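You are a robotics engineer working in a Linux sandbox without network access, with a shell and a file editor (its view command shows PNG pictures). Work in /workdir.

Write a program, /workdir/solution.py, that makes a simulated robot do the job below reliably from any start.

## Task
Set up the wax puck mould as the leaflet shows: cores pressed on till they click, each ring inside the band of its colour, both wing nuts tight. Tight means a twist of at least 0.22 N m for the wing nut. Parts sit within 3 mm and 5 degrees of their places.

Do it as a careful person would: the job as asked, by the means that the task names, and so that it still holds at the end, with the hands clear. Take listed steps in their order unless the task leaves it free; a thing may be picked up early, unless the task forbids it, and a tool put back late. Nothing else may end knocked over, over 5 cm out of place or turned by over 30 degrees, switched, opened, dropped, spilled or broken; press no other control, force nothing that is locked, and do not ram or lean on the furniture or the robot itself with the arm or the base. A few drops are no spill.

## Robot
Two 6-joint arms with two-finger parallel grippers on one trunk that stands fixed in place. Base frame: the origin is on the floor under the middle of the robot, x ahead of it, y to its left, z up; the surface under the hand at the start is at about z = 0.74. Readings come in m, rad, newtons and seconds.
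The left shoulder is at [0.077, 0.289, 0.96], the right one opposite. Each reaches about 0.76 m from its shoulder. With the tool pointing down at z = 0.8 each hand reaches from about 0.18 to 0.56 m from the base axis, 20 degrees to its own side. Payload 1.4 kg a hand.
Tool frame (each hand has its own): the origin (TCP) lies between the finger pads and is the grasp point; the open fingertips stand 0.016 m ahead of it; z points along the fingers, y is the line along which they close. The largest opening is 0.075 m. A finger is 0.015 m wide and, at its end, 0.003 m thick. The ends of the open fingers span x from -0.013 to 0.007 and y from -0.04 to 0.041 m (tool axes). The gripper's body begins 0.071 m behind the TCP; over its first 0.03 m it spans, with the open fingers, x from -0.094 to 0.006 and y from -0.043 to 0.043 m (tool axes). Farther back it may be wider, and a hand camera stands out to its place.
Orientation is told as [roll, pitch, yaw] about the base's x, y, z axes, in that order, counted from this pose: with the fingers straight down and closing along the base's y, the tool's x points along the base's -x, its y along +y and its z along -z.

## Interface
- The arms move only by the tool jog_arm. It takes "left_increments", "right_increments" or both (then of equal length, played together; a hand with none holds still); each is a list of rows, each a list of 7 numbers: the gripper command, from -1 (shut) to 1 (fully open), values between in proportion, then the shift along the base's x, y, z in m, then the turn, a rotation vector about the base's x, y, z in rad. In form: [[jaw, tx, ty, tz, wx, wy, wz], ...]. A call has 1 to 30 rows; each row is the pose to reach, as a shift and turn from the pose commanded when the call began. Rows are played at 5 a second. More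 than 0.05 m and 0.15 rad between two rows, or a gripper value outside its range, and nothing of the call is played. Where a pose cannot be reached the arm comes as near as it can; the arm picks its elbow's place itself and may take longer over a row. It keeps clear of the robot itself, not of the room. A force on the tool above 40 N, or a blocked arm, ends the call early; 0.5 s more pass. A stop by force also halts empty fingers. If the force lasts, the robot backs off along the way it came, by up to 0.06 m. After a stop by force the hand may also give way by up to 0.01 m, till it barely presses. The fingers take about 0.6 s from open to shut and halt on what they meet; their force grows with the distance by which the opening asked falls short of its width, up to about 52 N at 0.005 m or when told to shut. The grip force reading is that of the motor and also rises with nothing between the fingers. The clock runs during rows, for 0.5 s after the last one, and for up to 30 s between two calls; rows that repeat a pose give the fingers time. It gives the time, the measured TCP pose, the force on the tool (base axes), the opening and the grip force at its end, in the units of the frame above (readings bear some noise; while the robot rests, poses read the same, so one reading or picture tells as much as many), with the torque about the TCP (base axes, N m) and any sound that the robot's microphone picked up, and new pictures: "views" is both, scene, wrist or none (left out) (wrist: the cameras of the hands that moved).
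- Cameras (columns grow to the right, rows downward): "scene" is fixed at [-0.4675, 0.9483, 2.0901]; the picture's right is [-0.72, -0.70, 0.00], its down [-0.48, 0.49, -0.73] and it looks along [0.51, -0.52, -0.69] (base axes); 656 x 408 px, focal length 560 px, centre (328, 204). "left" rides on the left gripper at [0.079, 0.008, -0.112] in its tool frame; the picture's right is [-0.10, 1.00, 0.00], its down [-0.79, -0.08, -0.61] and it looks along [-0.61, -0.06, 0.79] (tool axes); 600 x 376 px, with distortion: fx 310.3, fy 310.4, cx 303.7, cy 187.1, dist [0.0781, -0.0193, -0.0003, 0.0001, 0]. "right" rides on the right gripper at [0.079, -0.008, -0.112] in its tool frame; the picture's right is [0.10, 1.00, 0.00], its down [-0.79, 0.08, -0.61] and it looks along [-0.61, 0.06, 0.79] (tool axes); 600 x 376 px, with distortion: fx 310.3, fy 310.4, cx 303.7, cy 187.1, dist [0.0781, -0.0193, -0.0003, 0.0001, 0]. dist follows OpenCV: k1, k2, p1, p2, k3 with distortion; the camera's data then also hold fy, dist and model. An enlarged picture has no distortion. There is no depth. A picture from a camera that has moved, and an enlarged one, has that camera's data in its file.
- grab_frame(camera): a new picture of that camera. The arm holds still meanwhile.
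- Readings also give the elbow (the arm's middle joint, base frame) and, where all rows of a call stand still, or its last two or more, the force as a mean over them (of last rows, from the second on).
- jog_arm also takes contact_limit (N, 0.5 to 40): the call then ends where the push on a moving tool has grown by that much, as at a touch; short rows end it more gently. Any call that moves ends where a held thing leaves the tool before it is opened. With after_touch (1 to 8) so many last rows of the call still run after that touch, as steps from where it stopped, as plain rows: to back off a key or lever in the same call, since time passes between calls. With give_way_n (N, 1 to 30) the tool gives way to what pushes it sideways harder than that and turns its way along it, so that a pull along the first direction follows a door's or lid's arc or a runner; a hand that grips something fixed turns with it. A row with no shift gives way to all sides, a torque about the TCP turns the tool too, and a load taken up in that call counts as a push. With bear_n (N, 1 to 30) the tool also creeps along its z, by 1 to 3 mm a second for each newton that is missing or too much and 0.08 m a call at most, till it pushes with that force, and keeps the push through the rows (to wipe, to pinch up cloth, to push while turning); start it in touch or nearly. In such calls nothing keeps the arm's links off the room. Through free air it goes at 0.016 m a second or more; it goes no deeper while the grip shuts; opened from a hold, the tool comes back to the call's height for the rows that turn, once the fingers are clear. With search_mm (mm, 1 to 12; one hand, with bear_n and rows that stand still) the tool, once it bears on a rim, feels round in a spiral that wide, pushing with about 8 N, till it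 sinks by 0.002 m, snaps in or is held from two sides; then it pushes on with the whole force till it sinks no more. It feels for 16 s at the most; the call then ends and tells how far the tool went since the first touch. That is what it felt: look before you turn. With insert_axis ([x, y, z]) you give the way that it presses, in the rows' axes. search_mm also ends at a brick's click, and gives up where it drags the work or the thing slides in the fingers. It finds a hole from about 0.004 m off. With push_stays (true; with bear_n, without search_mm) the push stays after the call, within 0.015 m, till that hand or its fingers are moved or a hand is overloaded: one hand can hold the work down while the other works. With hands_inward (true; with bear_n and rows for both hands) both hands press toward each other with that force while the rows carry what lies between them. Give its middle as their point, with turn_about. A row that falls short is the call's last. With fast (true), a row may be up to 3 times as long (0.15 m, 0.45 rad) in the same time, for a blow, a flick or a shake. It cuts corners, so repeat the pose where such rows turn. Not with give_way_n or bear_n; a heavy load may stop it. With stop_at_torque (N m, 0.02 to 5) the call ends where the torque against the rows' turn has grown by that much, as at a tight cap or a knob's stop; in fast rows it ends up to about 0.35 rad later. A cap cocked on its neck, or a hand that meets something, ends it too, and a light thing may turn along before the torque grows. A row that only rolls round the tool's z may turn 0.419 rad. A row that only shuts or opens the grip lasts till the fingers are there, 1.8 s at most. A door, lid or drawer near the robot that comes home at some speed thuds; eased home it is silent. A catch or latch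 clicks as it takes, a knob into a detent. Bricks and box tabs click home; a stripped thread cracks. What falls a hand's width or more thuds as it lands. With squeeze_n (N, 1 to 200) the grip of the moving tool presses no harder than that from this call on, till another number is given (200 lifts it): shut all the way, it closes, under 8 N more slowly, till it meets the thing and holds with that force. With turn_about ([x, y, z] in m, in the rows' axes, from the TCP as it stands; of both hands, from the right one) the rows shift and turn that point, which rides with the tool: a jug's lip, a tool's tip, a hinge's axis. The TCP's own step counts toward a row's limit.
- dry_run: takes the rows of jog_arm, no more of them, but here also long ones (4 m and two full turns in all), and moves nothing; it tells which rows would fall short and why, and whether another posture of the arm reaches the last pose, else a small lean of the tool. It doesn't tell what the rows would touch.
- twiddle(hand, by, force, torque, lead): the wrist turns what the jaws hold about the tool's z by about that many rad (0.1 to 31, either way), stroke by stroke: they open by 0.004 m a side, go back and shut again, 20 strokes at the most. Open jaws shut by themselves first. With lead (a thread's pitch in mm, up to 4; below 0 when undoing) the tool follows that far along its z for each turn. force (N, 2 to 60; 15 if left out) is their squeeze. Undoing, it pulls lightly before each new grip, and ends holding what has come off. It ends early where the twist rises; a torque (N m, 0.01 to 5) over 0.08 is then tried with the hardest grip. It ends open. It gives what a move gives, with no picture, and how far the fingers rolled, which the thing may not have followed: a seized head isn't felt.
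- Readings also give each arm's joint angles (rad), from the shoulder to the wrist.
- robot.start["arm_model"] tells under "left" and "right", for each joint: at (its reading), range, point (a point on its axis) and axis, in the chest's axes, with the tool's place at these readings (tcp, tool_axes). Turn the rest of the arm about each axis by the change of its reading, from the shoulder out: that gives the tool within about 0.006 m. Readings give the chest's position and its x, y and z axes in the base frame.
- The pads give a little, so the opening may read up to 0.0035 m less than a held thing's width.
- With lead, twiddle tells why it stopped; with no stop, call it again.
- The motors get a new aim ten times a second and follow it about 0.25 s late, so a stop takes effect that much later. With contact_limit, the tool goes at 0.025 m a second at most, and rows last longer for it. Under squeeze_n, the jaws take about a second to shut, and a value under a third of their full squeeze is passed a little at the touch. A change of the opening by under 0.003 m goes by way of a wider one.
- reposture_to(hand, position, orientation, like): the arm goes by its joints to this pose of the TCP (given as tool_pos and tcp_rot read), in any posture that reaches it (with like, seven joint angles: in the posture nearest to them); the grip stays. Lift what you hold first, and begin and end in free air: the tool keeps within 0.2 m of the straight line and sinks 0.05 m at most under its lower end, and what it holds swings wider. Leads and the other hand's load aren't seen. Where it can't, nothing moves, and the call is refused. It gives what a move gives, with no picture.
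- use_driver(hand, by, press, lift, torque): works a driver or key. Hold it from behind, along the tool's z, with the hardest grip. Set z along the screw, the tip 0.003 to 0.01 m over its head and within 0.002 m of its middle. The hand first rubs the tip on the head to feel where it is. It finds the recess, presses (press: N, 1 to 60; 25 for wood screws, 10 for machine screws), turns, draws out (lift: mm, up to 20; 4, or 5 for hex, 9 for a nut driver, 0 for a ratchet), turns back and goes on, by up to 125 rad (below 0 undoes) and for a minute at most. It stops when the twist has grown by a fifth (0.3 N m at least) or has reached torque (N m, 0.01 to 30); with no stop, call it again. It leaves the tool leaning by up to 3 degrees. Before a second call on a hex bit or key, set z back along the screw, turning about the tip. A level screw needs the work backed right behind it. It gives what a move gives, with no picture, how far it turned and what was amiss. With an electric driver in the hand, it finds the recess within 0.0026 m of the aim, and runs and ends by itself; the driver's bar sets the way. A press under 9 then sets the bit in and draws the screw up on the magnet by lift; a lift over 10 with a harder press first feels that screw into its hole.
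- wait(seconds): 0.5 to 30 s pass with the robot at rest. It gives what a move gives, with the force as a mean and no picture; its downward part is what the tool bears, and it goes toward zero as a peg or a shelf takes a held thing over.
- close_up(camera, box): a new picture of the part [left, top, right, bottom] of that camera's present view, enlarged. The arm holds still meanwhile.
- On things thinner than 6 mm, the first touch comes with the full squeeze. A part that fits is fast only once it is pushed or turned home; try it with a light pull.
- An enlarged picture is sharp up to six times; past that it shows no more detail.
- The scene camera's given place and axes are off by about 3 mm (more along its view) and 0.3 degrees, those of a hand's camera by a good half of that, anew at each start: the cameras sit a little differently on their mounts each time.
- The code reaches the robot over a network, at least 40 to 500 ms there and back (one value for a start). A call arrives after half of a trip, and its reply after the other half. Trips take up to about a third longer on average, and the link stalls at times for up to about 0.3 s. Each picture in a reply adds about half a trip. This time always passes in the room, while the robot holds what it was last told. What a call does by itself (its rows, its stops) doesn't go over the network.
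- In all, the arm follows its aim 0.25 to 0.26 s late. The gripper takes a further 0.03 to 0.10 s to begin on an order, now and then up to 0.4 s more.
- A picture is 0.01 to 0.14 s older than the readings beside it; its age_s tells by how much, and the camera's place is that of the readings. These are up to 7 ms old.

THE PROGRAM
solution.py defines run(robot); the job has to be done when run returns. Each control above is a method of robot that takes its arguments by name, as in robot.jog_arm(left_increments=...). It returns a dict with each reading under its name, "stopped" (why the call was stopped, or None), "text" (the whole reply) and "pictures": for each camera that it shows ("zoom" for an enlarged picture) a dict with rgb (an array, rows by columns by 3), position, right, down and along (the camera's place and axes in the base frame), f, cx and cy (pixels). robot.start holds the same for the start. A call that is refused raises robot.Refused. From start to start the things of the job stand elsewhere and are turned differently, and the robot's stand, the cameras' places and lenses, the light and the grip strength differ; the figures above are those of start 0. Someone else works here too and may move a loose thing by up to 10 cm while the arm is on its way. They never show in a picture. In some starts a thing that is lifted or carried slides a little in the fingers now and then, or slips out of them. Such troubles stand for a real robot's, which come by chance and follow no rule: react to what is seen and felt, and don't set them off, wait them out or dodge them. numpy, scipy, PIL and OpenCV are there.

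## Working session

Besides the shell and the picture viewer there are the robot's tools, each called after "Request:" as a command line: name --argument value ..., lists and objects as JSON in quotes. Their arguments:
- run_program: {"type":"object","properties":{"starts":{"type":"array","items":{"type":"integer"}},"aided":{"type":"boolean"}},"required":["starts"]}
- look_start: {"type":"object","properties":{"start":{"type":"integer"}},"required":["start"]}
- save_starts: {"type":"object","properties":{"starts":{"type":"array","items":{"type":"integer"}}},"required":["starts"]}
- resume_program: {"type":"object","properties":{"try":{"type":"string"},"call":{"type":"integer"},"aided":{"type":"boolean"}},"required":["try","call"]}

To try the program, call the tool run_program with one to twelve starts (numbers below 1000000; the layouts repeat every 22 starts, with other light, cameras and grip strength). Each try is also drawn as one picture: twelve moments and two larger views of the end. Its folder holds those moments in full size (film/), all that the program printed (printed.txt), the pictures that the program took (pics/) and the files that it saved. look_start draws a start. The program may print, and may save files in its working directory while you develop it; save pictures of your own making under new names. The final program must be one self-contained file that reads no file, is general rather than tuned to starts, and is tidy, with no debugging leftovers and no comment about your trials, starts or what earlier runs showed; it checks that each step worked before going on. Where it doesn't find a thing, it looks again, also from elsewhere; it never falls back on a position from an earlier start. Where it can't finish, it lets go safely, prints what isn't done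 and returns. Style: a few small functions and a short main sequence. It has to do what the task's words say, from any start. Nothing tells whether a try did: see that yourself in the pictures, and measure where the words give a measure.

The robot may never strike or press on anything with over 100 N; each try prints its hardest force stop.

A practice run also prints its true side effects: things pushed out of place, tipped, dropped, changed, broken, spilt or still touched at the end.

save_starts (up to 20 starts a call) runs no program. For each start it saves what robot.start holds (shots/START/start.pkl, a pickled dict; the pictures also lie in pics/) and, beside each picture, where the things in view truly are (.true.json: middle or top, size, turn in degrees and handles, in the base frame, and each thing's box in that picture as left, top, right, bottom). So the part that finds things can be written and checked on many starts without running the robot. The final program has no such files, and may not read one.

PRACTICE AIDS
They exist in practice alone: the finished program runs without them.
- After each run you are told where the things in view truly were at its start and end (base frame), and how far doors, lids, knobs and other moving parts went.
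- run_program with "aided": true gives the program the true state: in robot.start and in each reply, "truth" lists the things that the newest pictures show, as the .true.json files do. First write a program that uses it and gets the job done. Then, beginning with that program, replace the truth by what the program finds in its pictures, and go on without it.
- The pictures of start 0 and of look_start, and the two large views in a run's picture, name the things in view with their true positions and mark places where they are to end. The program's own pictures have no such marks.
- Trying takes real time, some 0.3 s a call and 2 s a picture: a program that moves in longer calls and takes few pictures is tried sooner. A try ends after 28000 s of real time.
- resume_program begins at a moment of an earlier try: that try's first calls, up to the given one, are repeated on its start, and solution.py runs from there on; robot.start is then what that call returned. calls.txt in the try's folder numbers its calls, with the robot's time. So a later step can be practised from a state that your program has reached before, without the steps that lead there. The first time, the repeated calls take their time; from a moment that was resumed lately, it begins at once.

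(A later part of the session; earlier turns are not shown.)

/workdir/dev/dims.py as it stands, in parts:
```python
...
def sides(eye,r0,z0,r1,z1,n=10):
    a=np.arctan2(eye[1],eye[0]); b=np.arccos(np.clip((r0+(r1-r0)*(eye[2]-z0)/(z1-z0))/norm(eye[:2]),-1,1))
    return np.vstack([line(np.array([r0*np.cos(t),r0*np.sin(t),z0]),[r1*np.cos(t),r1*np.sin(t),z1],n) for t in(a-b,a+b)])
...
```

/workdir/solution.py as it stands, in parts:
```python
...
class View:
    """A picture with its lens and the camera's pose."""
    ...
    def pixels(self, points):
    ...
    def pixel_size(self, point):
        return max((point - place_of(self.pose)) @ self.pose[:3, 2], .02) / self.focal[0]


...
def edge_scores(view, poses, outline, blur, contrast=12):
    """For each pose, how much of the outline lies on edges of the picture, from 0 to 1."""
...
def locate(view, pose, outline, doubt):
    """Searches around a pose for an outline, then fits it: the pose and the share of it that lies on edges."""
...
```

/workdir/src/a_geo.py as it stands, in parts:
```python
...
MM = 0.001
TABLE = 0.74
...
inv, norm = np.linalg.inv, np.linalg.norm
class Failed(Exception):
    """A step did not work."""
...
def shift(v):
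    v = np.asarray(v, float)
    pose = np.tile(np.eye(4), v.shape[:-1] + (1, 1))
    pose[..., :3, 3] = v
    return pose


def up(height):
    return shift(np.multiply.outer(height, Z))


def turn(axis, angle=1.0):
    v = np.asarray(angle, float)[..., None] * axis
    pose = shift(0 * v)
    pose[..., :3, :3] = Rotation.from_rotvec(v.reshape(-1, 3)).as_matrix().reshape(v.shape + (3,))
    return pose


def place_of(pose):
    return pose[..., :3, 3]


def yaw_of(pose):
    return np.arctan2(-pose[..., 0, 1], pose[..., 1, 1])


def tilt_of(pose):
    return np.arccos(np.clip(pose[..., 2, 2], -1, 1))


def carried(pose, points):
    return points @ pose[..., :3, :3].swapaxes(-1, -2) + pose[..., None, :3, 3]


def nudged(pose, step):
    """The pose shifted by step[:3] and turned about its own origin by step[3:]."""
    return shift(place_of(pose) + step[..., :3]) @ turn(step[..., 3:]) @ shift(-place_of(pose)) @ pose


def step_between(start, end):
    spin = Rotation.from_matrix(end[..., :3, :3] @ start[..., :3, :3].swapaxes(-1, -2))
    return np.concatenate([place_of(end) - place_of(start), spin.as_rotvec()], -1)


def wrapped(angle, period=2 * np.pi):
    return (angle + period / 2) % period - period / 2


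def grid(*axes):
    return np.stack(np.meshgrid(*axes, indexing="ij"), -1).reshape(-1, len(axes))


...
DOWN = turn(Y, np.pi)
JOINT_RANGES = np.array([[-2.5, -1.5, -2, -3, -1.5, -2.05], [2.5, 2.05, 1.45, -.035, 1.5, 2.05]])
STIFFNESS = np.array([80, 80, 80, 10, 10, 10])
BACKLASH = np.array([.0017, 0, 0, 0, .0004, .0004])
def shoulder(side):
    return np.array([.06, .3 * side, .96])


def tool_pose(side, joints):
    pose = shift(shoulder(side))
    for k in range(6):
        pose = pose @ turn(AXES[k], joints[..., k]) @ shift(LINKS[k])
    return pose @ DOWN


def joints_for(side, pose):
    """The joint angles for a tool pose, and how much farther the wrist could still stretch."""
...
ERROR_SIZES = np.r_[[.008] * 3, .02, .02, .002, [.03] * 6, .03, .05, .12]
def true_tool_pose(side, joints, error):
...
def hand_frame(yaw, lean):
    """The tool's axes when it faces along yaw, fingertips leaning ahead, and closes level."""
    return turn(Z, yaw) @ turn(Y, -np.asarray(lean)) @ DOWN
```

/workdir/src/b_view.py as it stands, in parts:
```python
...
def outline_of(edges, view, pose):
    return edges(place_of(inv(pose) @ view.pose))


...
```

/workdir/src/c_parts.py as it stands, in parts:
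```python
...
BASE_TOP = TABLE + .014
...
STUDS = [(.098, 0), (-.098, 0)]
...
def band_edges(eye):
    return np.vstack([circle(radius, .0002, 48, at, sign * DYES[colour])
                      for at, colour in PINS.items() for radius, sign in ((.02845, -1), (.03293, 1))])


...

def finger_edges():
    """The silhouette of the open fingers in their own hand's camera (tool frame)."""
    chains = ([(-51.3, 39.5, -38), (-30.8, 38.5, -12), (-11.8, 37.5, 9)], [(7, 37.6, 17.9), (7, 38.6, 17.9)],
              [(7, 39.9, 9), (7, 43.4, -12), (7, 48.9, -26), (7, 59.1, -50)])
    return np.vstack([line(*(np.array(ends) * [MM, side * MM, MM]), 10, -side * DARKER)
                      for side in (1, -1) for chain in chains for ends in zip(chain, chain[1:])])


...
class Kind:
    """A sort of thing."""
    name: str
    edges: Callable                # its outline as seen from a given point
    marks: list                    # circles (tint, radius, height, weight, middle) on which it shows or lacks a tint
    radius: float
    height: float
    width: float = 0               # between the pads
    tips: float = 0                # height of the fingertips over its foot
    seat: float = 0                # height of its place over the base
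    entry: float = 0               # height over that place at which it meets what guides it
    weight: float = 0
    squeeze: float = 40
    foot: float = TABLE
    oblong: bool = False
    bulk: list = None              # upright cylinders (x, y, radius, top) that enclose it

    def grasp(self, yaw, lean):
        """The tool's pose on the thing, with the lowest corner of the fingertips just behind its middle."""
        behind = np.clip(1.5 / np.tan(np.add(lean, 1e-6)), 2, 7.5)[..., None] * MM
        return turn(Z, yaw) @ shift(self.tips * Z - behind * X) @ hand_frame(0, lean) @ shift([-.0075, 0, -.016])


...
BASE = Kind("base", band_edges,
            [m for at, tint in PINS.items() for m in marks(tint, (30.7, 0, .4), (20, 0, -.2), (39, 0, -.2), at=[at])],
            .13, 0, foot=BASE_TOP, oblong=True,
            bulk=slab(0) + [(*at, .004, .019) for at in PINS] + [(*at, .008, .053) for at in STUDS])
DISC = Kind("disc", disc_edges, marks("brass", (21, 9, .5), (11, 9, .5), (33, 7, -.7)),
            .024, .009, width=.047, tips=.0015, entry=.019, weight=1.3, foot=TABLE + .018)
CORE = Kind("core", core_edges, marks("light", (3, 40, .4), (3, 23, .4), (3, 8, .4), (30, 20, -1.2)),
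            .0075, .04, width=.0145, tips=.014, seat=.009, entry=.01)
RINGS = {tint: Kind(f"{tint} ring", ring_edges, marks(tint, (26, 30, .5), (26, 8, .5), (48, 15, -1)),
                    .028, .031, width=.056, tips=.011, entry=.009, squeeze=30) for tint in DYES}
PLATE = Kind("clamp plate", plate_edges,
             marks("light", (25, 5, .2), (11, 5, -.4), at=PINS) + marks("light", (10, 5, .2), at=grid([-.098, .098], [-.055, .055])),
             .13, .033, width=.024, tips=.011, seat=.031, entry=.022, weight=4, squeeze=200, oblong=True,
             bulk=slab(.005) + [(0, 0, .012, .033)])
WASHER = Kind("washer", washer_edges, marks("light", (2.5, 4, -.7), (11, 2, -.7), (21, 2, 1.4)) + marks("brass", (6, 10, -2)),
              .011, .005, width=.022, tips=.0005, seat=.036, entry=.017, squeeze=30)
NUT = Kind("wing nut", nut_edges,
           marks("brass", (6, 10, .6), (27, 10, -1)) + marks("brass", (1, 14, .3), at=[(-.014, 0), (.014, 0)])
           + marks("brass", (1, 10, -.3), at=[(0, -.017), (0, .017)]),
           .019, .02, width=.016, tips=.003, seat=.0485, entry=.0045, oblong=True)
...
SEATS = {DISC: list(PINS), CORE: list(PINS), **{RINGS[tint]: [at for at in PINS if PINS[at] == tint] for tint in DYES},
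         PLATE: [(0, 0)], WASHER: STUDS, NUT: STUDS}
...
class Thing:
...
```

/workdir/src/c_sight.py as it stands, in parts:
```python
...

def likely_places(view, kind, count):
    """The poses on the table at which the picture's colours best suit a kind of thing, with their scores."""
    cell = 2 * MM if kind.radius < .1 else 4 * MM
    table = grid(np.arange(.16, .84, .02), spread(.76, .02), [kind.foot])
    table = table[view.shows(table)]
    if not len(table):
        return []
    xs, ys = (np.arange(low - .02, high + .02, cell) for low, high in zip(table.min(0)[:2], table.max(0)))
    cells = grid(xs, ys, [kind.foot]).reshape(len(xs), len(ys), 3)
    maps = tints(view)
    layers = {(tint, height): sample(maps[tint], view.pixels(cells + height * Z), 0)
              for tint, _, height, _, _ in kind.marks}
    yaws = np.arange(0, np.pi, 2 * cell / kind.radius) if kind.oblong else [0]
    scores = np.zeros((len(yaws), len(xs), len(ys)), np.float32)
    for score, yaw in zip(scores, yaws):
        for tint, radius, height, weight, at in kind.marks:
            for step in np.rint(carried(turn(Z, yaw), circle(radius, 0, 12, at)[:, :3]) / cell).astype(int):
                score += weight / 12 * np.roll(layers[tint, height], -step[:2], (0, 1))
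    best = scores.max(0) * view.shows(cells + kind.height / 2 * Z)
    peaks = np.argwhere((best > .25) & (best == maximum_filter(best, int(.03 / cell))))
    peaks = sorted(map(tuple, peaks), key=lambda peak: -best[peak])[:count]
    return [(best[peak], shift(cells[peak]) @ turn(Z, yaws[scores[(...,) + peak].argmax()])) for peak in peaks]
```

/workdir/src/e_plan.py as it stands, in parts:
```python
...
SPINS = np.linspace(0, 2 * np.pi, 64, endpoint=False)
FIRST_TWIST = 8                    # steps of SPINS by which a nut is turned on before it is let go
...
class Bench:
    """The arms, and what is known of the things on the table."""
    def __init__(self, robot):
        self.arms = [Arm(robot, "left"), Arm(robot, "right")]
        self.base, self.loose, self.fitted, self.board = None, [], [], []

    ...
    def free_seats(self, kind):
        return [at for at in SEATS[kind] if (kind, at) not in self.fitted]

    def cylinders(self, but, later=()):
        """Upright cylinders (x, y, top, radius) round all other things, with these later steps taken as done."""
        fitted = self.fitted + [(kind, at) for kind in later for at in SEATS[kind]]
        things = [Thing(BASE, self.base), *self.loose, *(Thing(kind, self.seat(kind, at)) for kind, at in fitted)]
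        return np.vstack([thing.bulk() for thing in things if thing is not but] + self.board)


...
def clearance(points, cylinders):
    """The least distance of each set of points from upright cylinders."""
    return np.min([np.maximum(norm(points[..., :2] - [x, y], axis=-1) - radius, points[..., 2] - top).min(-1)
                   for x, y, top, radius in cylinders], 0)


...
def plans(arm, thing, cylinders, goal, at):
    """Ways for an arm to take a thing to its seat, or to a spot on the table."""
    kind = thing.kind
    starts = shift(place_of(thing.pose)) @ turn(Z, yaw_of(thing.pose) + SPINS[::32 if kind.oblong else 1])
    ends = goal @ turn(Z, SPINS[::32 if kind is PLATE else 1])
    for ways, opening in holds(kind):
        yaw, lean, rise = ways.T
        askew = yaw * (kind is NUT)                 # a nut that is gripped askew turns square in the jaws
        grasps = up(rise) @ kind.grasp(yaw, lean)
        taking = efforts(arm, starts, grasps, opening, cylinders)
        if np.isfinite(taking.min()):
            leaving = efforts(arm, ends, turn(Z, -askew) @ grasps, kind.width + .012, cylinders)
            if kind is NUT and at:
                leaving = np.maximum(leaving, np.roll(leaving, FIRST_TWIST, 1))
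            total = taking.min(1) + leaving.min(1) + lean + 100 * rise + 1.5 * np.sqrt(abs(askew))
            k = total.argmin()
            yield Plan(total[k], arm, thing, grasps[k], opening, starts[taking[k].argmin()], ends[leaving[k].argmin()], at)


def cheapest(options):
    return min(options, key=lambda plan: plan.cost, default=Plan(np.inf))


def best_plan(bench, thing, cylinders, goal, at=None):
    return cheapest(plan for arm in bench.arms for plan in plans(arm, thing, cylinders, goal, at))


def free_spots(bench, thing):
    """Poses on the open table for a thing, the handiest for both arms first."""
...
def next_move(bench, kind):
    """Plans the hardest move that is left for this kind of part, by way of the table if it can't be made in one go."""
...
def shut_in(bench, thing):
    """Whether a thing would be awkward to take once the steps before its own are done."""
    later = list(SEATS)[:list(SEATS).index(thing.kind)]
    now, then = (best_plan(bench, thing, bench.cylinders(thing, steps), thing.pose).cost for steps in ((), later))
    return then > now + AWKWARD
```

```bash
cd /workdir; cat > src/d_arm.py <<'E'


# ---------------------------------------------------------------- one arm

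WIDE_OPEN = .075
TRAVEL_HEIGHT = TABLE + .14


class Arm:
    """Moves one arm to true poses, by a model of how its readings are off."""

    def __init__(self, robot, name):
        self.robot, self.name, self.side = robot, name, 1 if name == "left" else -1
        self.reply, self.lash = robot.start, np.zeros(6)
        self.error = np.zeros(len(ERROR_SIZES))
        self.joints = joints_for(self.side, self.reading())[0]
        self.whole = View(robot.start["pictures"][name])
        self.mount = inv(self.reading()) @ self.whole.pose
        self.mounts_read = [self.mount]
        self.opening, self.aim = WIDE_OPEN, None

    def read(self, what):
        return np.array(self.reply[f"{self.name}_{what}"])

    def reading(self):
        spin = Rotation.from_euler("xyz", self.read("tcp_rot")).as_rotvec()
        return shift(self.read("tool_pos")) @ turn(spin) @ DOWN

    @property
    def pose(self):
        return true_tool_pose(self.side, self.joints + self.lash, self.error)

    @property
    def aimed(self):
        return self.joints if self.aim is None else self.aim

    def joints_to(self, pose):
        aim = pose
        for _ in range(4):
            joints, slack = joints_for(self.side, aim)
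            aim = pose @ inv(true_tool_pose(self.side, joints, self.error)) @ tool_pose(self.side, joints)
        return joints, slack

    def leeway(self, pose):
        """How far (m, or tenths of a rad) a pose lies inside the arm's reach and its joints' ranges."""
        joints, slack = self.joints_to(pose)
        return np.minimum(slack, np.minimum(joints - JOINT_RANGES[0], JOINT_RANGES[1] - joints).min(-1) / 10)

    def bearing(self, pose):
        return np.arctan2(*(place_of(pose) - shoulder(self.side))[1::-1])

    def station(self, pose):
        """The joint angles to aim at for a pose, drawn in if it is out of reach."""
        inward = min(self.joints_to(pose)[1] - MM, 0) * turn(Z, self.bearing(pose))[:3, 0]
        end = self.joints_to(shift(inward) @ pose)[0]
        return np.clip(end - np.clip(self.lash + 3 * (self.joints + self.lash - end), -BACKLASH, BACKLASH), *JOINT_RANGES)

    def strain(self, at):
        """How far each soft joint's aim must lie beyond it for a point on the tool to push down with 1 N."""
        heights = (tool_pose(self.side, self.joints + 1e-5 * np.eye(7, 6)) @ at)[:, 2, 3]
        return (heights[6] - heights[:6]) / 1e-5 / STIFFNESS

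    def way(self, stations, pace, swing=.13):
        """Rows from the present aim through these joint angles, at most pace (m) and swing (rad) apart."""
        rows = [self.aimed]
        for end in stations:
            path = tool_pose(self.side, np.linspace(rows[-1], end, 11))
            steps = step_between(path[:-1], path[1:]) * 10
            count = int(max(norm(steps[:, :3], axis=1).max() / pace, norm(steps[:, 3:], axis=1).max() / swing)) + 1
            rows += list(np.linspace(rows[-1], end, count + 1)[1:])
        return np.array(rows[1:])

    def play(self, path, touching=False, **options):
        """Plays rows of joint angles. Out of touch, the next call makes up for what these fell short."""
        jaw = float(np.clip(2 * self.opening / WIDE_OPEN - 1, -1, 1))
        for part in np.split(path, range(30, len(path), 30)):
            rows = step_between(tool_pose(self.side, self.aimed), tool_pose(self.side, part)).tolist()
            self.reply = self.robot.jog_arm(**{f"{self.name}_increments": [[jaw, *row] for row in rows]}, **options)
            before, self.joints = self.joints, joints_for(self.side, self.reading())[0]
            self.lash = np.clip(self.lash + before - self.joints, -BACKLASH, BACKLASH)
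            self.aim = None if self.reply["stopped"] else part[-1]
            if self.reply["stopped"]:
                raise Failed(self.reply["stopped"])
        if not touching:
            self.aim = None

    def go(self, *poses, pace=.01):
        self.play(self.way(map(self.station, poses), pace))

    def travel(self, pose):
        """Goes up, across and down to a pose."""
        ends = np.array([up(max(TRAVEL_HEIGHT - end[2, 3], 0)) @ end for end in (self.pose, pose)])
        path = true_tool_pose(self.side, np.linspace(*map(self.station, ends), 4), self.error)
        path[:, 2, 3] = np.linspace(*ends[:, 2, 3], 4)
        self.go(*path, pose, pace=.04)

    def settle(self, pose, tolerance):
        for _ in range(4):
            miss = step_between(self.pose, pose)
            if norm(miss[:2]) > tolerance or abs(miss[2]) > 3 * tolerance or norm(miss[3:]) > .02:
                self.go(pose, pace=.007)

    def push(self, pose, forces, at=np.eye(4), pace=.005):
        """Goes to a pose and bears down there with each of these forces in turn."""
        self.play(self.way(self.station(pose) + np.outer(forces, self.strain(at)), pace), True)

    def grip(self, opening, squeeze=200):
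        self.opening = opening
        self.play(np.array([self.aimed] * 2), True, squeeze_n=squeeze)

    def holds(self, kind):
        return self.opening == 0 and -.004 < self.read("finger_gap") - kind.width < .002

    def park(self):
        rest = shift([.21, .36 * self.side, 1]) @ DOWN
        if norm(step_between(self.pose, rest)[:3]) > .03:
            self.travel(rest)

    def look(self, box=None):
        """A picture from the hand's camera, or an enlarged part of it; its data also sharpen the joints' reading."""
        if box is None:
            view = View(self.robot.grab_frame(camera=self.name)["pictures"][self.name])
        else:
            view = View(self.robot.close_up(camera=self.name, box=box)["pictures"]["zoom"])
        self.mounts_read.append(inv(self.reading()) @ view.pose)
        self.joints = joints_for(self.side, view.pose @ inv(median_pose(self.mounts_read)))[0]
        view.pose = self.pose @ self.mount
        return view

    def look_at(self, point, radius):
        whole = self.whole
        whole.pose = self.pose @ self.mount
        half = max(radius / whole.pixel_size(point) / whole.size[1], 1 / 12) * whole.size
        if half[0] > .45 * whole.size[0]:
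            return self.look()
        middle = np.clip(whole.pixels(point), half, whole.size - half)
        return self.look([int(round(v)) for v in (*(middle - half), *(middle + half))])
E
python3 - <<'E'
s=open('/workdir/src/a_geo.py').read()
s=s.replace('''def wrapped(''','''def median_pose(poses):
    return nudged(poses[0], np.median(step_between(poses[0], np.array(poses)), 0))


def levelled(pose):
    return shift(place_of(pose)) @ turn(Z, yaw_of(pose))


def wrapped(''',1)
open('/workdir/src/a_geo.py','w').write(s)
s=open('/workdir/src/c_parts.py').read().replace("def finger_edges():","def finger_edges(eye):")
open('/workdir/src/c_parts.py','w').write(s)
s=open('/workdir/src/e_plan.py').read().replace("shift(place_of(thing.pose)) @ turn(Z, yaw_of(thing.pose) + SPINS[::32 if kind.oblong else 1])","levelled(thing.pose) @ turn(Z, SPINS[::32 if kind.oblong else 1])")
s=s.replace("self.base, self.loose, self.fitted, self.board = None, [], [], []","self.base = self.carrying = None\n        self.loose, self.fitted, self.board = [], [], []")
open('/workdir/src/e_plan.py','w').write(s)
s=open('/workdir/src/c_sight.py').read()
s=s.replace("def likely_places(view, kind, count):","def likely_places(view, kind, foot):").replace("[kind.foot]","[foot]").replace("[:count]","[:2 if kind.radius > .1 else 8]").replace("best > .25","best > .4")
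s=s.replace("The poses on the table at","The poses at a given height at")
s+='''

def sightings(view, kind, foot, doubt):
    """What may be things of a kind in a picture, scored by colours and edges."""
    for tint, guess in likely_places(view, kind, foot):
        pose, share, _ = locate(view, guess, kind.edges, doubt)
        yield Thing(kind, pose, min(tint, 1) * share * edge_scores(view, pose, outline_of(kind.edges, view, pose), 1))


def likeliest(things, count):
    kept = []
    for thing in sorted(things, key=lambda thing: -thing.score):
        if all(norm(place_of(thing.pose - other.pose)[:2]) > max(thing.kind.radius, .02) for other in kept):
            kept.append(thing)
    return [thing for thing in kept[:count] if thing.score > (.12 if thing.kind.radius > .1 else .25)]
'''
open('/workdir/src/c_sight.py','w').write(s)
E
cat > src/f_find.py <<'E'


# ---------------------------------------------------------------- finding things

def doubt(across, upward, tilt, yaw):
    """How far a pose may be off, given in mm and rad."""
    return [across * MM, across * MM, upward * MM, tilt, tilt, yaw]


def overviews(bench, attempt):
    """Enlarged pictures that cover the table, taken from a little elsewhere at each attempt."""
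    views = []
    for arm in bench.arms:
        for x, lean in (.49, .25), (.42, .12), (.33, .03), (.21, 0):
            arm.opening = WIDE_OPEN
            arm.travel(shift([x, (.3 - .08 * np.sin(2 * attempt)) * arm.side, 1.01]) @ hand_frame(0, lean))
            views += [arm.look(box) for box in ([0, 0, 310, 194], [290, 0, 600, 194])]
        arm.park()
    return views


def find_base(views):
    found = [thing for view in views for thing in sightings(view, BASE, BASE_TOP, doubt(12, 12, .06, .06))]
    return [levelled(up(BASE_TOP - thing.pose[2, 3]) @ thing.pose) for thing in likeliest(found, 1)]


def viewpoints(arm, base):
    """Tool poses within reach from which the hand's camera sees the base from all sides."""
    for yaw, lean, distance in (0, .55, .24), (-.6, .4, .33), (-1.2, 0, .22), (0, -.15, .3), (.6, .1, .2), (1.2, .3, .3):
        steps = np.arange(25)
        eyes = place_of(arm.mount) + np.outer(distance + .003 * steps, [-.42, 0, .91])
        poses = shift(place_of(base)) @ hand_frame(arm.bearing(base) + yaw * .95 ** steps, lean + .03 * steps) @ shift(-eyes)
        poses[:, 2, 3] = np.maximum(poses[:, 2, 3], TRAVEL_HEIGHT)
        yield poses[np.argmax(arm.leeway(poses) > .006)]


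def camera_mount(arm, view):
    """The camera's pose on the tool, from where it sees the open fingers."""
    fingers = locate(view, view.pose @ inv(arm.mounts_read[0]), finger_edges, doubt(2, 2, .002, .002))[0]
    return inv(fingers) @ view.pose


def calibrate(arm, base, slack):
    """Fits an arm's errors to views of the base, whose pose may be off by slack; returns the base's pose."""
    def misfit(values):
        joints, seen, weights = map(np.array, zip(*sights))
        error, step = np.split(values * sizes, [-6])
        poses = true_tool_pose(arm.side, joints, error) @ arm.mount @ seen
        return np.r_[(step_between(nudged(base, step), poses)[:, None] @ weights).ravel(), values]

    sizes = np.r_[ERROR_SIZES, slack, slack, 0, 0, 0, 2 * slack]
    values, step, sights, mounts = 0 * sizes, np.zeros(6), [], []
    for pose in viewpoints(arm, base):
        arm.travel(pose)
        view = arm.look()
        seen = locate(view, nudged(base, step), band_edges, doubt(13, 13, .05, .05))[0]
        seen, share, information = locate(view, seen, band_edges, doubt(2, 4, .03, .03))
        mounts.append(camera_mount(arm, view))
        arm.mount = median_pose(mounts)
        if share > .55:
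            covariance = inv(information) + np.diag(np.square(doubt(.5, .5, .001, .001)))
            sights.append((arm.joints + arm.lash, inv(view.pose) @ seen, np.linalg.cholesky(inv(covariance))))
            values = least_squares(misfit, values).x
            arm.error, step = np.split(values * sizes, [-6])
        debug('cal', round(share, 2), sights and round(norm(misfit(values)), 1))
    debug(arm.error * 1000, step * 1000, step_between(arm.mount, np.array(mounts)) * 1000)
    arm.park()
    if len(sights) < 4 or norm(misfit(values)) > 15:
        arm.error = 0 * ERROR_SIZES
        raise Failed(f"the {arm.name} hand's views of the base don't agree")
    return nudged(base, step)


def get_bearings(bench, attempt):
    """Finds the base and calibrates both arms on it."""
    found = (not attempt and find_base(bench.first_views)) or find_base(overviews(bench, attempt))
    if not found:
        raise Failed("the base is not in sight")
    near, far = sorted(bench.arms, key=lambda arm: -arm.side * found[0][1, 3])
    bench.base = calibrate(far, calibrate(near, found[0], .05), 0)


def take_stock(bench, attempt):
    """Finds all the parts that are not fitted yet; after a mishap they may also lie on the base."""
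    views = overviews(bench, attempt)
    for base in find_base(views) if attempt else []:
        bench.base = base @ turn(Z, np.pi * (base[:3, 0] @ bench.base[:3, 0] < 0))
    bench.loose = []
    for kind in filter(bench.free_seats, SEATS):
        feet = {kind.foot, TABLE, BASE_TOP, BASE_TOP + kind.seat} if attempt else {kind.foot}
        taken = [bench.seat(*fitted) for fitted in bench.fitted if fitted[0] is kind]
        found = [thing for view in views for foot in feet for thing in sightings(view, kind, foot, doubt(2, 5, .01, .07))
                 if all(norm(place_of(thing.pose - seat)[:2]) > .03 for seat in taken)]
        bench.loose += likeliest(found, len(bench.free_seats(kind)))
        debug(kind.name, [(round(t.score, 2), place_of(t.pose).round(3).tolist()) for t in likeliest(found, 6)])
    bench.board += [[*place_of(thing.pose), .045] for thing in bench.loose if thing.kind is DISC and not attempt]


def see(arm, kind, pose, unsure, edges=None):
    """A close look at a thing near a pose: where it is."""
    view = arm.look_at(place_of(pose @ up(kind.height / 2)), 1.15 * max(kind.radius, kind.height / 2) + 3 * unsure[0])
    seen, share, _ = locate(view, pose, edges or kind.edges, [*unsure[:5], unsure[5] if kind.oblong else .001])
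    debug_fit(arm, kind.name, view, pose, seen, share, edges or kind.edges)
    if share < .3:
        raise Failed(f"the {kind.name} is not where it was")
    return seen


def see_held(arm, kind, held):
    """Where a thing sits in the hand, given where it was last."""
    def edges(eye):
        outline = kind.edges(eye)
        return outline[(abs(carried(held, outline[:, :3])[:, 1]) < kind.width / 2 - .0012) | (kind is PLATE)]

    if not arm.holds(kind):
        raise Failed(f"the {kind.name} is not in the hand")
    seen = see(arm, kind, arm.pose @ held, doubt(1, 1, .02, .05), edges)
    return inv(arm.pose) @ seen


def unhidden(outline, eye, cylinders):
    """The points of an outline to which the line of sight passes none of these upright cylinders."""
    sight = eye - outline[:, :3]
    rays = outline[:, None, :3] + np.linspace(.003, .04, 12)[:, None] * (sight / sight[:, 2:])[:, None]
    return outline[clearance(rays, cylinders) > 0]


def see_mould(bench, arm):
    """Brings the base's pose up to date as this arm sees it now, by its bands or by the plate on it."""
    view = arm.look()
    if (PLATE, (0, 0)) in bench.fitted:
        level, edges = up(PLATE.seat), plate_edges
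    else:
        parts = [(*at, kind.seat + kind.height, kind.radius) for kind, at in bench.fitted] + [(0, 0, 0, 0)]
        level, edges = up(0), lambda eye: unhidden(band_edges(eye), eye, parts)
    seen, share, _ = locate(view, bench.base @ level, edges, doubt(3, 2, .005, .02))
    debug_fit(arm, 'mould', view, bench.base @ level, seen, share, edges)
    if share < .15:
        raise Failed("the base is not where it was")
    bench.base = seen @ inv(level)


def see_stud(bench, arm, at):
    """How far the top of a stud is from where the plate suggests."""
    top = bench.base @ shift([*at, .053])
    view = arm.look_at(place_of(top), .012)
    seen, share, _ = locate(view, top, stud_edges, doubt(1.2, .2, .001, .001))
    debug_fit(arm, 'stud', view, top, seen, share, stud_edges)
    return place_of(seen - top) * (share > .3)
E
cat > src/g_work.py <<'E'


# ---------------------------------------------------------------- moving parts

def pick(bench, plan):
    """Grips a thing and lifts it; returns where it sits in the hand."""
    arm, kind = plan.arm, plan.thing.kind
    over = max(kind.height - kind.tips, .012)
    arm.opening = plan.opening
    arm.travel(up(over + .022) @ plan.start @ plan.grasp)
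    pose = levelled(see(arm, kind, plan.start, doubt(5, 4, .01, .1)))
    arm.settle(up(over + .005) @ pose @ plan.grasp, 2 * MM)
    for _ in range(3):
        arm.settle(up(.003) @ pose @ plan.grasp, MM)
        arm.push(pose @ plan.grasp, [0, 1.5 * (kind is WASHER)])
        seen = see(arm, kind, pose, doubt(1, 1, .005, .03))
        pose, held = levelled(seen), inv(arm.pose) @ seen
        debug('  grasp miss', place_of(plan.grasp @ held) * 1000)
        if (abs(place_of(plan.grasp @ held)) < [.0015, .003, max(.002, kind.tips / 3)]).all():
            break
    arm.grip(0, kind.squeeze)
    bench.carrying = plan
    held[1, 3] = 0
    if kind is NUT:
        square = held @ turn(Z, np.arctan2(-held[1, 0], held[1, 1]))
        held = inv(arm.pose) @ see(arm, kind, arm.pose @ square, doubt(1.5, .5, .005, .2))
    held = see_held(arm, kind, held)
    lift = [arm.station(up(height) @ pose @ plan.grasp) - kind.weight * arm.strain(held) for height in (0, .03)]
    arm.play(arm.way(lift, .01))
    return held


def let_go(bench, arm, kind):
    bench.carrying = None
    arm.grip(kind.width + .012)
    arm.aim = None
    arm.go(up(kind.height + .02) @ arm.pose)


def put_down(bench, plan, spot, held):
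    arm, kind = plan.arm, plan.thing.kind
    arm.travel(up(.025) @ spot @ inv(held))
    arm.go(up(.008) @ spot @ inv(held))
    arm.push(spot @ inv(held), [0, kind.weight + 1.5, kind.weight + .5], held)
    let_go(bench, arm, kind)
    plan.thing.pose = see(arm, kind, spot, doubt(3, 3, .01, .1))


def peck(arm, kind, seat, held):
    """Touches down at spots round a seat till the part slips on; returns the pose aimed at then, or None."""
    drift = np.zeros(3)
    for k in range(10):
        spot = kind.play * np.sqrt(max(k - 1, 0)) * turn(Z, 2.4 * k)[:3, 0]
        aim = shift(spot + drift) @ seat
        arm.push(up(kind.entry) @ aim @ inv(held), [-1.5] * (k > 0) + [0, 2.5], held, .004)
        miss = place_of(arm.pose @ held - up(kind.entry) @ seat)
        debug('  peck', k, (spot * 1000).round(1), (miss * 1000).round(1))
        if miss[2] < -.003:
            return aim
        drift += .6 * (spot - miss) * [1, 1, 0]
    return None


def slip_on(bench, plan, held):
    """Brings a held part over its seat and feels it onto its guide; returns the pose to press it to, and its hold."""
    arm, kind = plan.arm, plan.thing.kind
    seat, on_base = plan.end, inv(bench.base) @ plan.end
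    arm.travel(up(kind.entry + .03) @ seat @ inv(held))
    for _ in range(3):
        held = see_held(arm, kind, held)
        if kind is not PLATE:
            see_mould(bench, arm)
            seat = bench.base @ on_base
        if plan.at in STUDS:
            seat = shift(see_stud(bench, arm, plan.at)) @ seat
        arm.go(up(kind.entry + .016) @ seat @ inv(held))
        arm.go(up(kind.entry + .006) @ seat @ inv(held), pace=.005)
        aim = peck(arm, kind, seat, held)
        if aim is not None:
            return aim, held
        arm.go(up(kind.entry) @ seat @ inv(held), up(kind.entry + .03) @ seat @ inv(held))
    raise Failed(f"the {kind.name} does not go on")


def press_home(arm, kind, aim, held):
    arm.push(aim @ inv(held), [1, kind.weight + 1.5], held)
    if kind is CORE:
        for force in 6, 10, 15:
            if not arm.reply.get("heard"):
                arm.push(aim @ inv(held), [force], held, .012)
    if kind is NUT:
        turning = [arm.station(aim @ turn(Z, -angle) @ inv(held)) for angle in SPINS[1:FIRST_TWIST + 1]]
        arm.play(arm.way(turning + 2 * arm.strain(held), .01), True)
        aim = aim @ turn(Z, -SPINS[FIRST_TWIST])
    debug('  pressed', step_between(aim, arm.pose @ held) * 1000)
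    arm.push(aim @ inv(held), [kind.weight + .3], held, .012)


def check_seated(bench, arm, kind, at):
    if kind is not PLATE:
        see_mould(bench, arm)
    seat = bench.seat(kind, at)
    seen = see(arm, kind, seat, doubt(1, 2, .02, 1 if kind is NUT else .02))
    if norm(place_of(seen - seat)) > .004 or tilt_of(inv(seat) @ seen) > .08:
        raise Failed(f"the {kind.name} does not sit in its place")


def move(bench, plan):
    """Carries out a plan and checks the outcome."""
    if np.isinf(plan.cost):
        raise Failed("a part or its place is out of reach")
    arm, kind = plan.arm, plan.thing.kind
    debug('MOVE', kind.name, arm.name, plan.at, 'cost %.1f lean %.2f' % (plan.cost, np.pi - tilt_of(plan.grasp)), place_of(plan.start), '#%d' % (len(arm.robot.LOG) - 1))
    bench.arms[arm.side > 0].park()
    if kind is PLATE and plan.at:              # once held, it hides the base from the camera
        on_base = inv(bench.base) @ plan.end
        arm.travel(up(kind.entry + .03) @ plan.end @ plan.grasp)
        see_mould(bench, arm)
        plan.end = bench.base @ on_base
    held = pick(bench, plan)
    if plan.at:
        press_home(arm, kind, *slip_on(bench, plan, held))
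        let_go(bench, arm, kind)
        check_seated(bench, arm, kind, plan.at)
        bench.loose.remove(plan.thing)
        bench.fitted.append((kind, plan.at))
    else:
        put_down(bench, plan, plan.end, held)


def free_hands(bench):
    """Puts back what a hand still holds and draws both hands back."""
    plan, bench.carrying = bench.carrying, None
    if plan and plan.arm.holds(plan.thing.kind):
        put_down(bench, plan, plan.start, inv(plan.grasp))
    for arm in bench.arms:
        if arm.opening < .025:
            arm.grip(max(arm.read("finger_gap") + .012, .028))
        arm.park()


def make_room(bench):
    for thing in bench.loose:
        if shut_in(bench, thing):
            move(bench, cheapest(best_plan(bench, thing, bench.cylinders(thing), spot) for spot in free_spots(bench, thing)[:4]))


def assemble(bench):
    for kind in SEATS:
        while bench.free_seats(kind):
            move(bench, next_move(bench, kind))
E
cat > src/h_nuts.py <<'E'


# ---------------------------------------------------------------- tightening the nuts
# The half-open fingers stand on either side of the hub and push the wings round, like a slotted key.

ROLL = 1.87
TWIST = .55                        # N m at the wrist, whose own friction takes a part of it


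def key_pose(arm, nut, floor, roll):
    """The tool's pose round a nut's hub at this roll of the wrist, leaning no more than the reach asks for."""
    frames = hand_frame(arm.bearing(nut), np.arange(0, .7, .01)) @ turn(Z, -roll)
    tools = shift(place_of(nut) + .006 * Z) @ frames @ shift(np.outer(np.clip(.01 * frames[:, 2, 0], -.003, .003), X))
    lowest = carried(tools, grid([-.0075, .0075], [-.0105, .0105], [.016]))[..., 2].min(1)
    tools = tools @ up((max(floor + .001, nut[2, 3] - .002) - lowest) / frames[:, 2, 2])
    return tools[np.argmax(np.minimum(arm.leeway(tools), .008))]


def see_nut(arm, nut):
    return levelled(see(arm, NUT, nut, doubt(1.2, 1.5, .003, 1)))


def stroke(arm, nut, floor):
    """Turns a nut by up to half a turn: its poses before and after, and whether the twist ended the stroke."""
    def wings(nut):
        return wrapped(yaw_of(nut) - arm.bearing(nut) - .55, np.pi) + .55

    roll = wings(nut)
    rows = arm.way([arm.station(key_pose(arm, nut, floor, min(roll, ROLL)) @ up(-.028))], .1, .39)
    arm.play(np.vstack([rows, rows[-1]]), fast=True)
    nut = see_nut(arm, nut)
    roll = min(roll + wrapped(wings(nut) - roll, np.pi), ROLL)
    key = key_pose(arm, nut, floor, roll)
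    arm.go(key @ up(-.018), key, pace=.008)
    debug('  key', round(roll, 2), 'tilt', round(np.pi - tilt_of(key), 2), step_between(key, arm.pose) * 1000)
    if norm(place_of(arm.pose - key)) > .006:
        raise Failed("the fingers do not get round the nut")
    arm.grip(.018)
    stop = "start"
    while stop and "torque" not in stop:
        keys = [key_pose(arm, nut, floor, angle) @ up(.002) for angle in np.linspace(arm.joints[5], -ROLL, 9)[1:]]
        try:
            arm.play(arm.way(arm.joints_to(np.array(keys))[0], .03), True, stop_at_torque=TWIST)
        except Failed:
            if "torque" not in arm.reply["stopped"] and "left the tool" not in arm.reply["stopped"]:
                raise
        stop = arm.reply["stopped"]
    debug('  turned', arm.joints[5], arm.read('torque'), arm.read('wrist_force'))
    arm.aim, arm.opening = None, .028
    arm.go(arm.pose @ up(-.028))
    return nut, bool(stop)


def tighten(bench, at):
    """Turns a nut till it is down on its washer and a further stroke no longer moves it."""
    floor = bench.seat(WASHER, at) @ up(WASHER.height)
    arm, other = sorted(bench.arms, key=lambda arm: -arm.side * floor[1, 3])
    debug('TIGHTEN', at, arm.name, '#%d' % (len(arm.robot.LOG) - 1))
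    other.park()
    arm.opening = .028
    arm.travel(key_pose(arm, floor, floor[2, 3], 0) @ up(-.045))
    see_mould(bench, arm)
    floor = bench.seat(WASHER, at) @ up(WASHER.height)
    bench.fitted.remove((NUT, at))
    nut = levelled(see(arm, NUT, floor @ up(.004), doubt(2, 3, .003, 1)))
    bench.fitted.append((NUT, at))
    for _ in range(24):
        before, stopped = stroke(arm, nut, floor[2, 3])
        if stopped:
            nut = see_nut(arm, before)
            if abs(wrapped(yaw_of(nut) - yaw_of(before), np.pi)) < .2 and nut[2, 3] - floor[2, 3] < .002:
                return
        else:
            nut = shift(place_of(before)) @ turn(Z, arm.bearing(before) - ROLL + .4)
        debug('  nut height', (nut[2, 3] - floor[2, 3]) * 1000)
    raise Failed("a wing nut does not get tight")
E
cat > src/y_main.py <<'E'


# ---------------------------------------------------------------- the job

def run(robot):
    bench = Bench(robot)
    for attempt in range(ATTEMPTS):
        try:
            free_hands(bench)
            if bench.base is None:
                get_bearings(bench, attempt)
            take_stock(bench, attempt)
            make_room(bench)
            assemble(bench)
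            for at in *STUDS, STUDS[0]:
                tighten(bench, at)
            free_hands(bench)
            return print("The mould is set up.")
        except (Failed, robot.Refused) as trouble:
            print("Setback:", trouble)
    print("Not done")
    free_hands(bench)
E
python3 - <<'E'
s=open('/workdir/src/e_plan.py').read()
s=s.replace("        self.base = self.carrying = None\n","        self.first_views = [View(robot.start[\"pictures\"][arm.name]) for arm in self.arms]\n        self.base = self.carrying = None\n")
open('/workdir/src/e_plan.py','w').write(s)
s=open('/workdir/src/c_parts.py').read()
s=s.replace("    weight: float = 0\n","    play: float = .5 * MM          # how far off it still slips on\n    weight: float = 0\n").replace("entry=.022, weight=4","entry=.022, play=.0018, weight=4").replace("tips=.011, entry=.009,","tips=.011, entry=.009, play=.001,")
open('/workdir/src/c_parts.py','w').write(s)
E
cat > src/z_dev.py <<'E'

# ---- development only
import pickle, time, builtins, traceback
ATTEMPTS=6
np.set_printoptions(precision=3,suppress=True,linewidth=200,legacy='1.25')
class Logged:
    def __init__(s,robot):
        s._r=robot; s.start=robot.start; s.Refused=robot.Refused; s.LOG=[]; s._log('start',{},robot.start); s.truth=robot.start.get('truth')
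    def _log(s,name,kw,rep):
        d={k:v for k,v in rep.items() if k!='pictures'}
        if rep.get('pictures'): d['pics']={c:{**p,'rgb':cv2.imencode('.jpg',p['rgb'],[cv2.IMWRITE_JPEG_QUALITY,97,cv2.IMWRITE_JPEG_SAMPLING_FACTOR,cv2.IMWRITE_JPEG_SAMPLING_FACTOR_444])[1]} for c,p in rep['pictures'].items()}
        if rep.get('truth'): s.truth=rep['truth']
        s.LOG.append((name,kw,d))
    def note(s,**kw): s.LOG[-1][2].setdefault('note',{}).update(kw)
    def save(s): pickle.dump(s.LOG,open('log.pkl','wb'))
    def __getattr__(s,name):
        def f(**kw):
            rep=getattr(s._r,name)(**kw); s._log(name,kw,rep)
            if rep.get('stopped'): debug('  #%d stopped:'%(len(s.LOG)-1),rep['stopped'])
            if rep.get('heard'): debug('  #%d heard'%(len(s.LOG)-1),rep['heard'])
            return rep
        return f
_look=Arm.look
def _look2(self,*a,**k):
    v=_look(self,*a,**k); self.robot.note(pose=v.pose.copy(),tool=self.pose,arm=self.name,joints=self.joints,error=self.error.copy(),args=a); return v
Arm.look=_look2
_dbg=open('debug.txt','w',buffering=1)
def print(*a): builtins.print('#%d'%(len(ROBOT.LOG)-1),*a); debug('#%d'%(len(ROBOT.LOG)-1),*a)
def debug(*a): builtins.print(*a,file=_dbg)
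def debug_fit(arm,name,view,guess,fit,share,edges):
    arm.robot.note(kind=name,fit=fit,guess=guess,share=share,outline=outline_of(edges,view,fit))
    debug('  #%d see %s %.2f'%(len(arm.robot.LOG)-1,name,share),(step_between(guess,fit)*1000).round(1))
def state_of(b):
    return dict(arms=[{k:v for k,v in vars(a).items() if k not in('robot','reply','whole')} for a in b.arms],base=b.base,board=b.board,loose=[(t.kind.name,t.pose) for t in b.loose],fitted=[(k.name,at) for k,at in b.fitted])
def _keep(f):
    def g(bench,*a): ROBOT.note(state=pickle.dumps(state_of(bench))); return f(bench,*a)
    return g
move,tighten,take_stock=_keep(move),_keep(tighten),_keep(take_stock)
_run=run
def run(robot):
    global ROBOT
    ROBOT=Logged(robot); t=time.process_time()
    try: (globals().get('go') or _run)(ROBOT)
    finally: ROBOT.save(); debug('cpu',time.process_time()-t)
E
cat > dev/mk.sh <<'E'
cd /workdir; cat src/[a-y]_*.py src/z_dev.py ${1:+dev/$1.py} > solution.py
E
grep -rh "stopped:" runs/02[0-3]*/printed.txt runs/02[0-3]*/debug.txt 2>/dev/null | sed 's/#[0-9]*//' | sort | uniq -c | head; grep -h heard runs/01*/printed.txt | head -3; sh dev/mk.sh; python3 -m pyflakes solution.py 2>&1 | head; df -h /workdir | tail -1; du -sh runs
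```

```text
      1    stopped: stopped in row 10 (right hand): the force on the tool passed its limit at 40 N (the readings are from after the stop); the commanded pose is now the measured one
      1    stopped: stopped in row 16 (right hand): the held thing left the tool; the commanded pose is now the measured one
      3    stopped: stopped in row 2 (right hand): the held thing left the tool; the commanded pose is now the measured one
      1    stopped: stopped in row 23 (right hand): the torque grew by the amount asked; the commanded pose is now the measured one
  #50 heard snap
['heard: snap']
  #78 heard snap
python3.13: No module named pyflakes
/dev/vda        252G  2.4G   79G   3% /
837M	runs
```

Request:
run_program --starts '[0,8]' --aided true

```text
start 0: the program ran to its end; ended at 785 s after 446 calls; force stops 0; side effects: none; picture: runs/026_start0/film.png
truly, at the start (base frame, m): mould base middle [0.476, -0.057, 0.773], turned -91.0 degrees; stamp disc middle [0.458, 0.327, 0.762], turned -92.0 degrees; mould ring middle [0.605, 0.344, 0.755], turned 31.0 degrees; stamp disc middle [0.455, 0.261, 0.762], turned -92.0 degrees; mould ring middle [0.269, 0.225, 0.755], turned -76.0 degrees; stamp disc middle [0.452, 0.195, 0.762], turned -92.0 degrees; mould ring middle [0.54, 0.436, 0.755], turned 166.0 degrees; stamp disc middle [0.45, 0.129, 0.762], turned -92.0 degrees; mould ring middle [0.65, 0.049, 0.755], turned -89.0 degrees; clamp plate middle [0.634, -0.339, 0.756], turned 97.0 degrees; thick washer middle [0.502, -0.22, 0.742], turned -83.0 degrees; mould core middle [0.408, -0.289, 0.76], turned -150.0 degrees; mould core middle [0.446, -0.414, 0.76], turned -94.0 degrees; mould core middle [0.634, -0.104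, 0.76], turned 15.0 degrees; mould core middle [0.674, -0.124, 0.76], turned 113.0 degrees; wing nut middle [0.325, -0.061, 0.75], turned 6.0 degrees
truly, at the end (base frame, m): mould base middle [0.476, -0.057, 0.773], turned -91.0 degrees; stamp disc middle [0.517, -0.017, 0.758], turned -173.0 degrees; mould ring middle [0.605, 0.344, 0.755], turned 31.0 degrees; stamp disc middle [0.435, -0.097, 0.758], turned -82.0 degrees; mould ring middle [0.269, 0.225, 0.755], turned -76.0 degrees; stamp disc middle [0.437, -0.015, 0.758], turned -111.0 degrees; mould ring middle [0.54, 0.436, 0.755], turned 166.0 degrees; stamp disc middle [0.515, -0.099, 0.758], turned -110.0 degrees; mould ring middle [0.65, 0.049, 0.755], turned -89.0 degrees; clamp plate middle [0.634, -0.339, 0.756], turned 97.0 degrees; thick washer middle [0.233, -0.36, 0.742], turned -47.0 degrees; mould core middle [0.408, -0.289, 0.76], turned -150.0 degrees; mould core middle [0.446, -0.414, 0.76], turned -94.0 degrees; mould core middle [0.651, -0.12, 0.76], turned 12.0 degrees; mould core middle [0.437, -0.015, 0.783], turned 105.0 degrees; wing nut middle [0.325, -0.061, 0.75], turned 6.0 degrees
#200 Setback: the base is not where it was
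#257 Setback: the base is not where it was
#301 Setback: the base is not where it was
#348 Setback: the base is not where it was
#396 Setback: the base is not where it was
#439 Setback: the base is not where it was
#439 Not done

start 8: the program ran to its end; ended at 1050 s after 682 calls; force stops 0; side effects: none; picture: runs/026_start8/film.png
truly, at the start (base frame, m): mould base middle [0.52, 0.048, 0.773], turned -92.0 degrees; stamp disc middle [0.343, 0.415, 0.762], turned -70.0 degrees; mould ring middle [0.669, 0.259, 0.755], turned 37.0 degrees; stamp disc middle [0.366, 0.353, 0.762], turned -70.0 degrees; mould ring middle [0.542, 0.451, 0.755], turned -59.0 degrees; stamp disc middle [0.389, 0.291, 0.762], turned -70.0 degrees; mould ring middle [0.358, 0.121, 0.755], turned 160.0 degrees; stamp disc middle [0.412, 0.23, 0.762], turned -70.0 degrees; mould ring middle [0.66, 0.013, 0.755], turned -31.0 degrees; clamp plate middle [0.684, -0.318, 0.756], turned -75.0 degrees; thick washer middle [0.393, -0.025, 0.742], turned 24.0 degrees; thick washer middle [0.468, -0.379, 0.742], turned -64.0 degrees; mould core middle [0.453, -0.135, 0.76], turned 18.0 degrees; mould core middle [0.372, -0.121, 0.76], turned 20.0 degrees; mould core middle [0.593, -0.106, 0.76], turned -102.0 degrees; mould core middle [0.609, -0.153, 0.76], turned -112.0 degrees
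truly, at the end (base frame, m): mould base middle [0.52, 0.048, 0.773], turned -92.0 degrees; stamp disc middle [0.479, 0.009, 0.758], turned -129.0 degrees; mould ring middle [0.481, 0.091, 0.769], turned 15.0 degrees; stamp disc middle [0.482, 0.091, 0.758], turned -151.0 degrees; mould ring middle [0.561, 0.088, 0.769], turned -115.0 degrees; stamp disc middle [0.561, 0.088, 0.758], turned -66.0 degrees; mould ring middle [0.478, 0.009, 0.769], turned 146.0 degrees; stamp disc middle [0.558, 0.005, 0.758], turned -96.0 degrees; clamp plate middle [0.52, 0.047, 0.801], turned -92.0 degrees; thick washer middle [0.524, 0.146, 0.792], turned 18.0 degrees; thick washer middle [0.517, -0.05, 0.792], turned -20.0 degrees; mould core middle [0.479, 0.009, 0.783], turned 29.0 degrees; mould core middle [0.562, 0.088, 0.783], turned 49.0 degrees; mould core middle [0.559, 0.006, 0.783], turned -90.0 degrees; mould core middle [0.482, 0.091, 0.783], turned -84.0 degrees; wing nut middle [0.562, -0.153, 0.75], turned 69.0 degrees
#15 Setback: the left hand's views of the base don't agree
#454 Setback: the base is not where it was
#481 Setback: the base is not where it was
#599 Setback: the base is not where it was
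#648 Setback: the base is not where it was
#681 Setback: the wing nut is not where it was
#681 Not done
```

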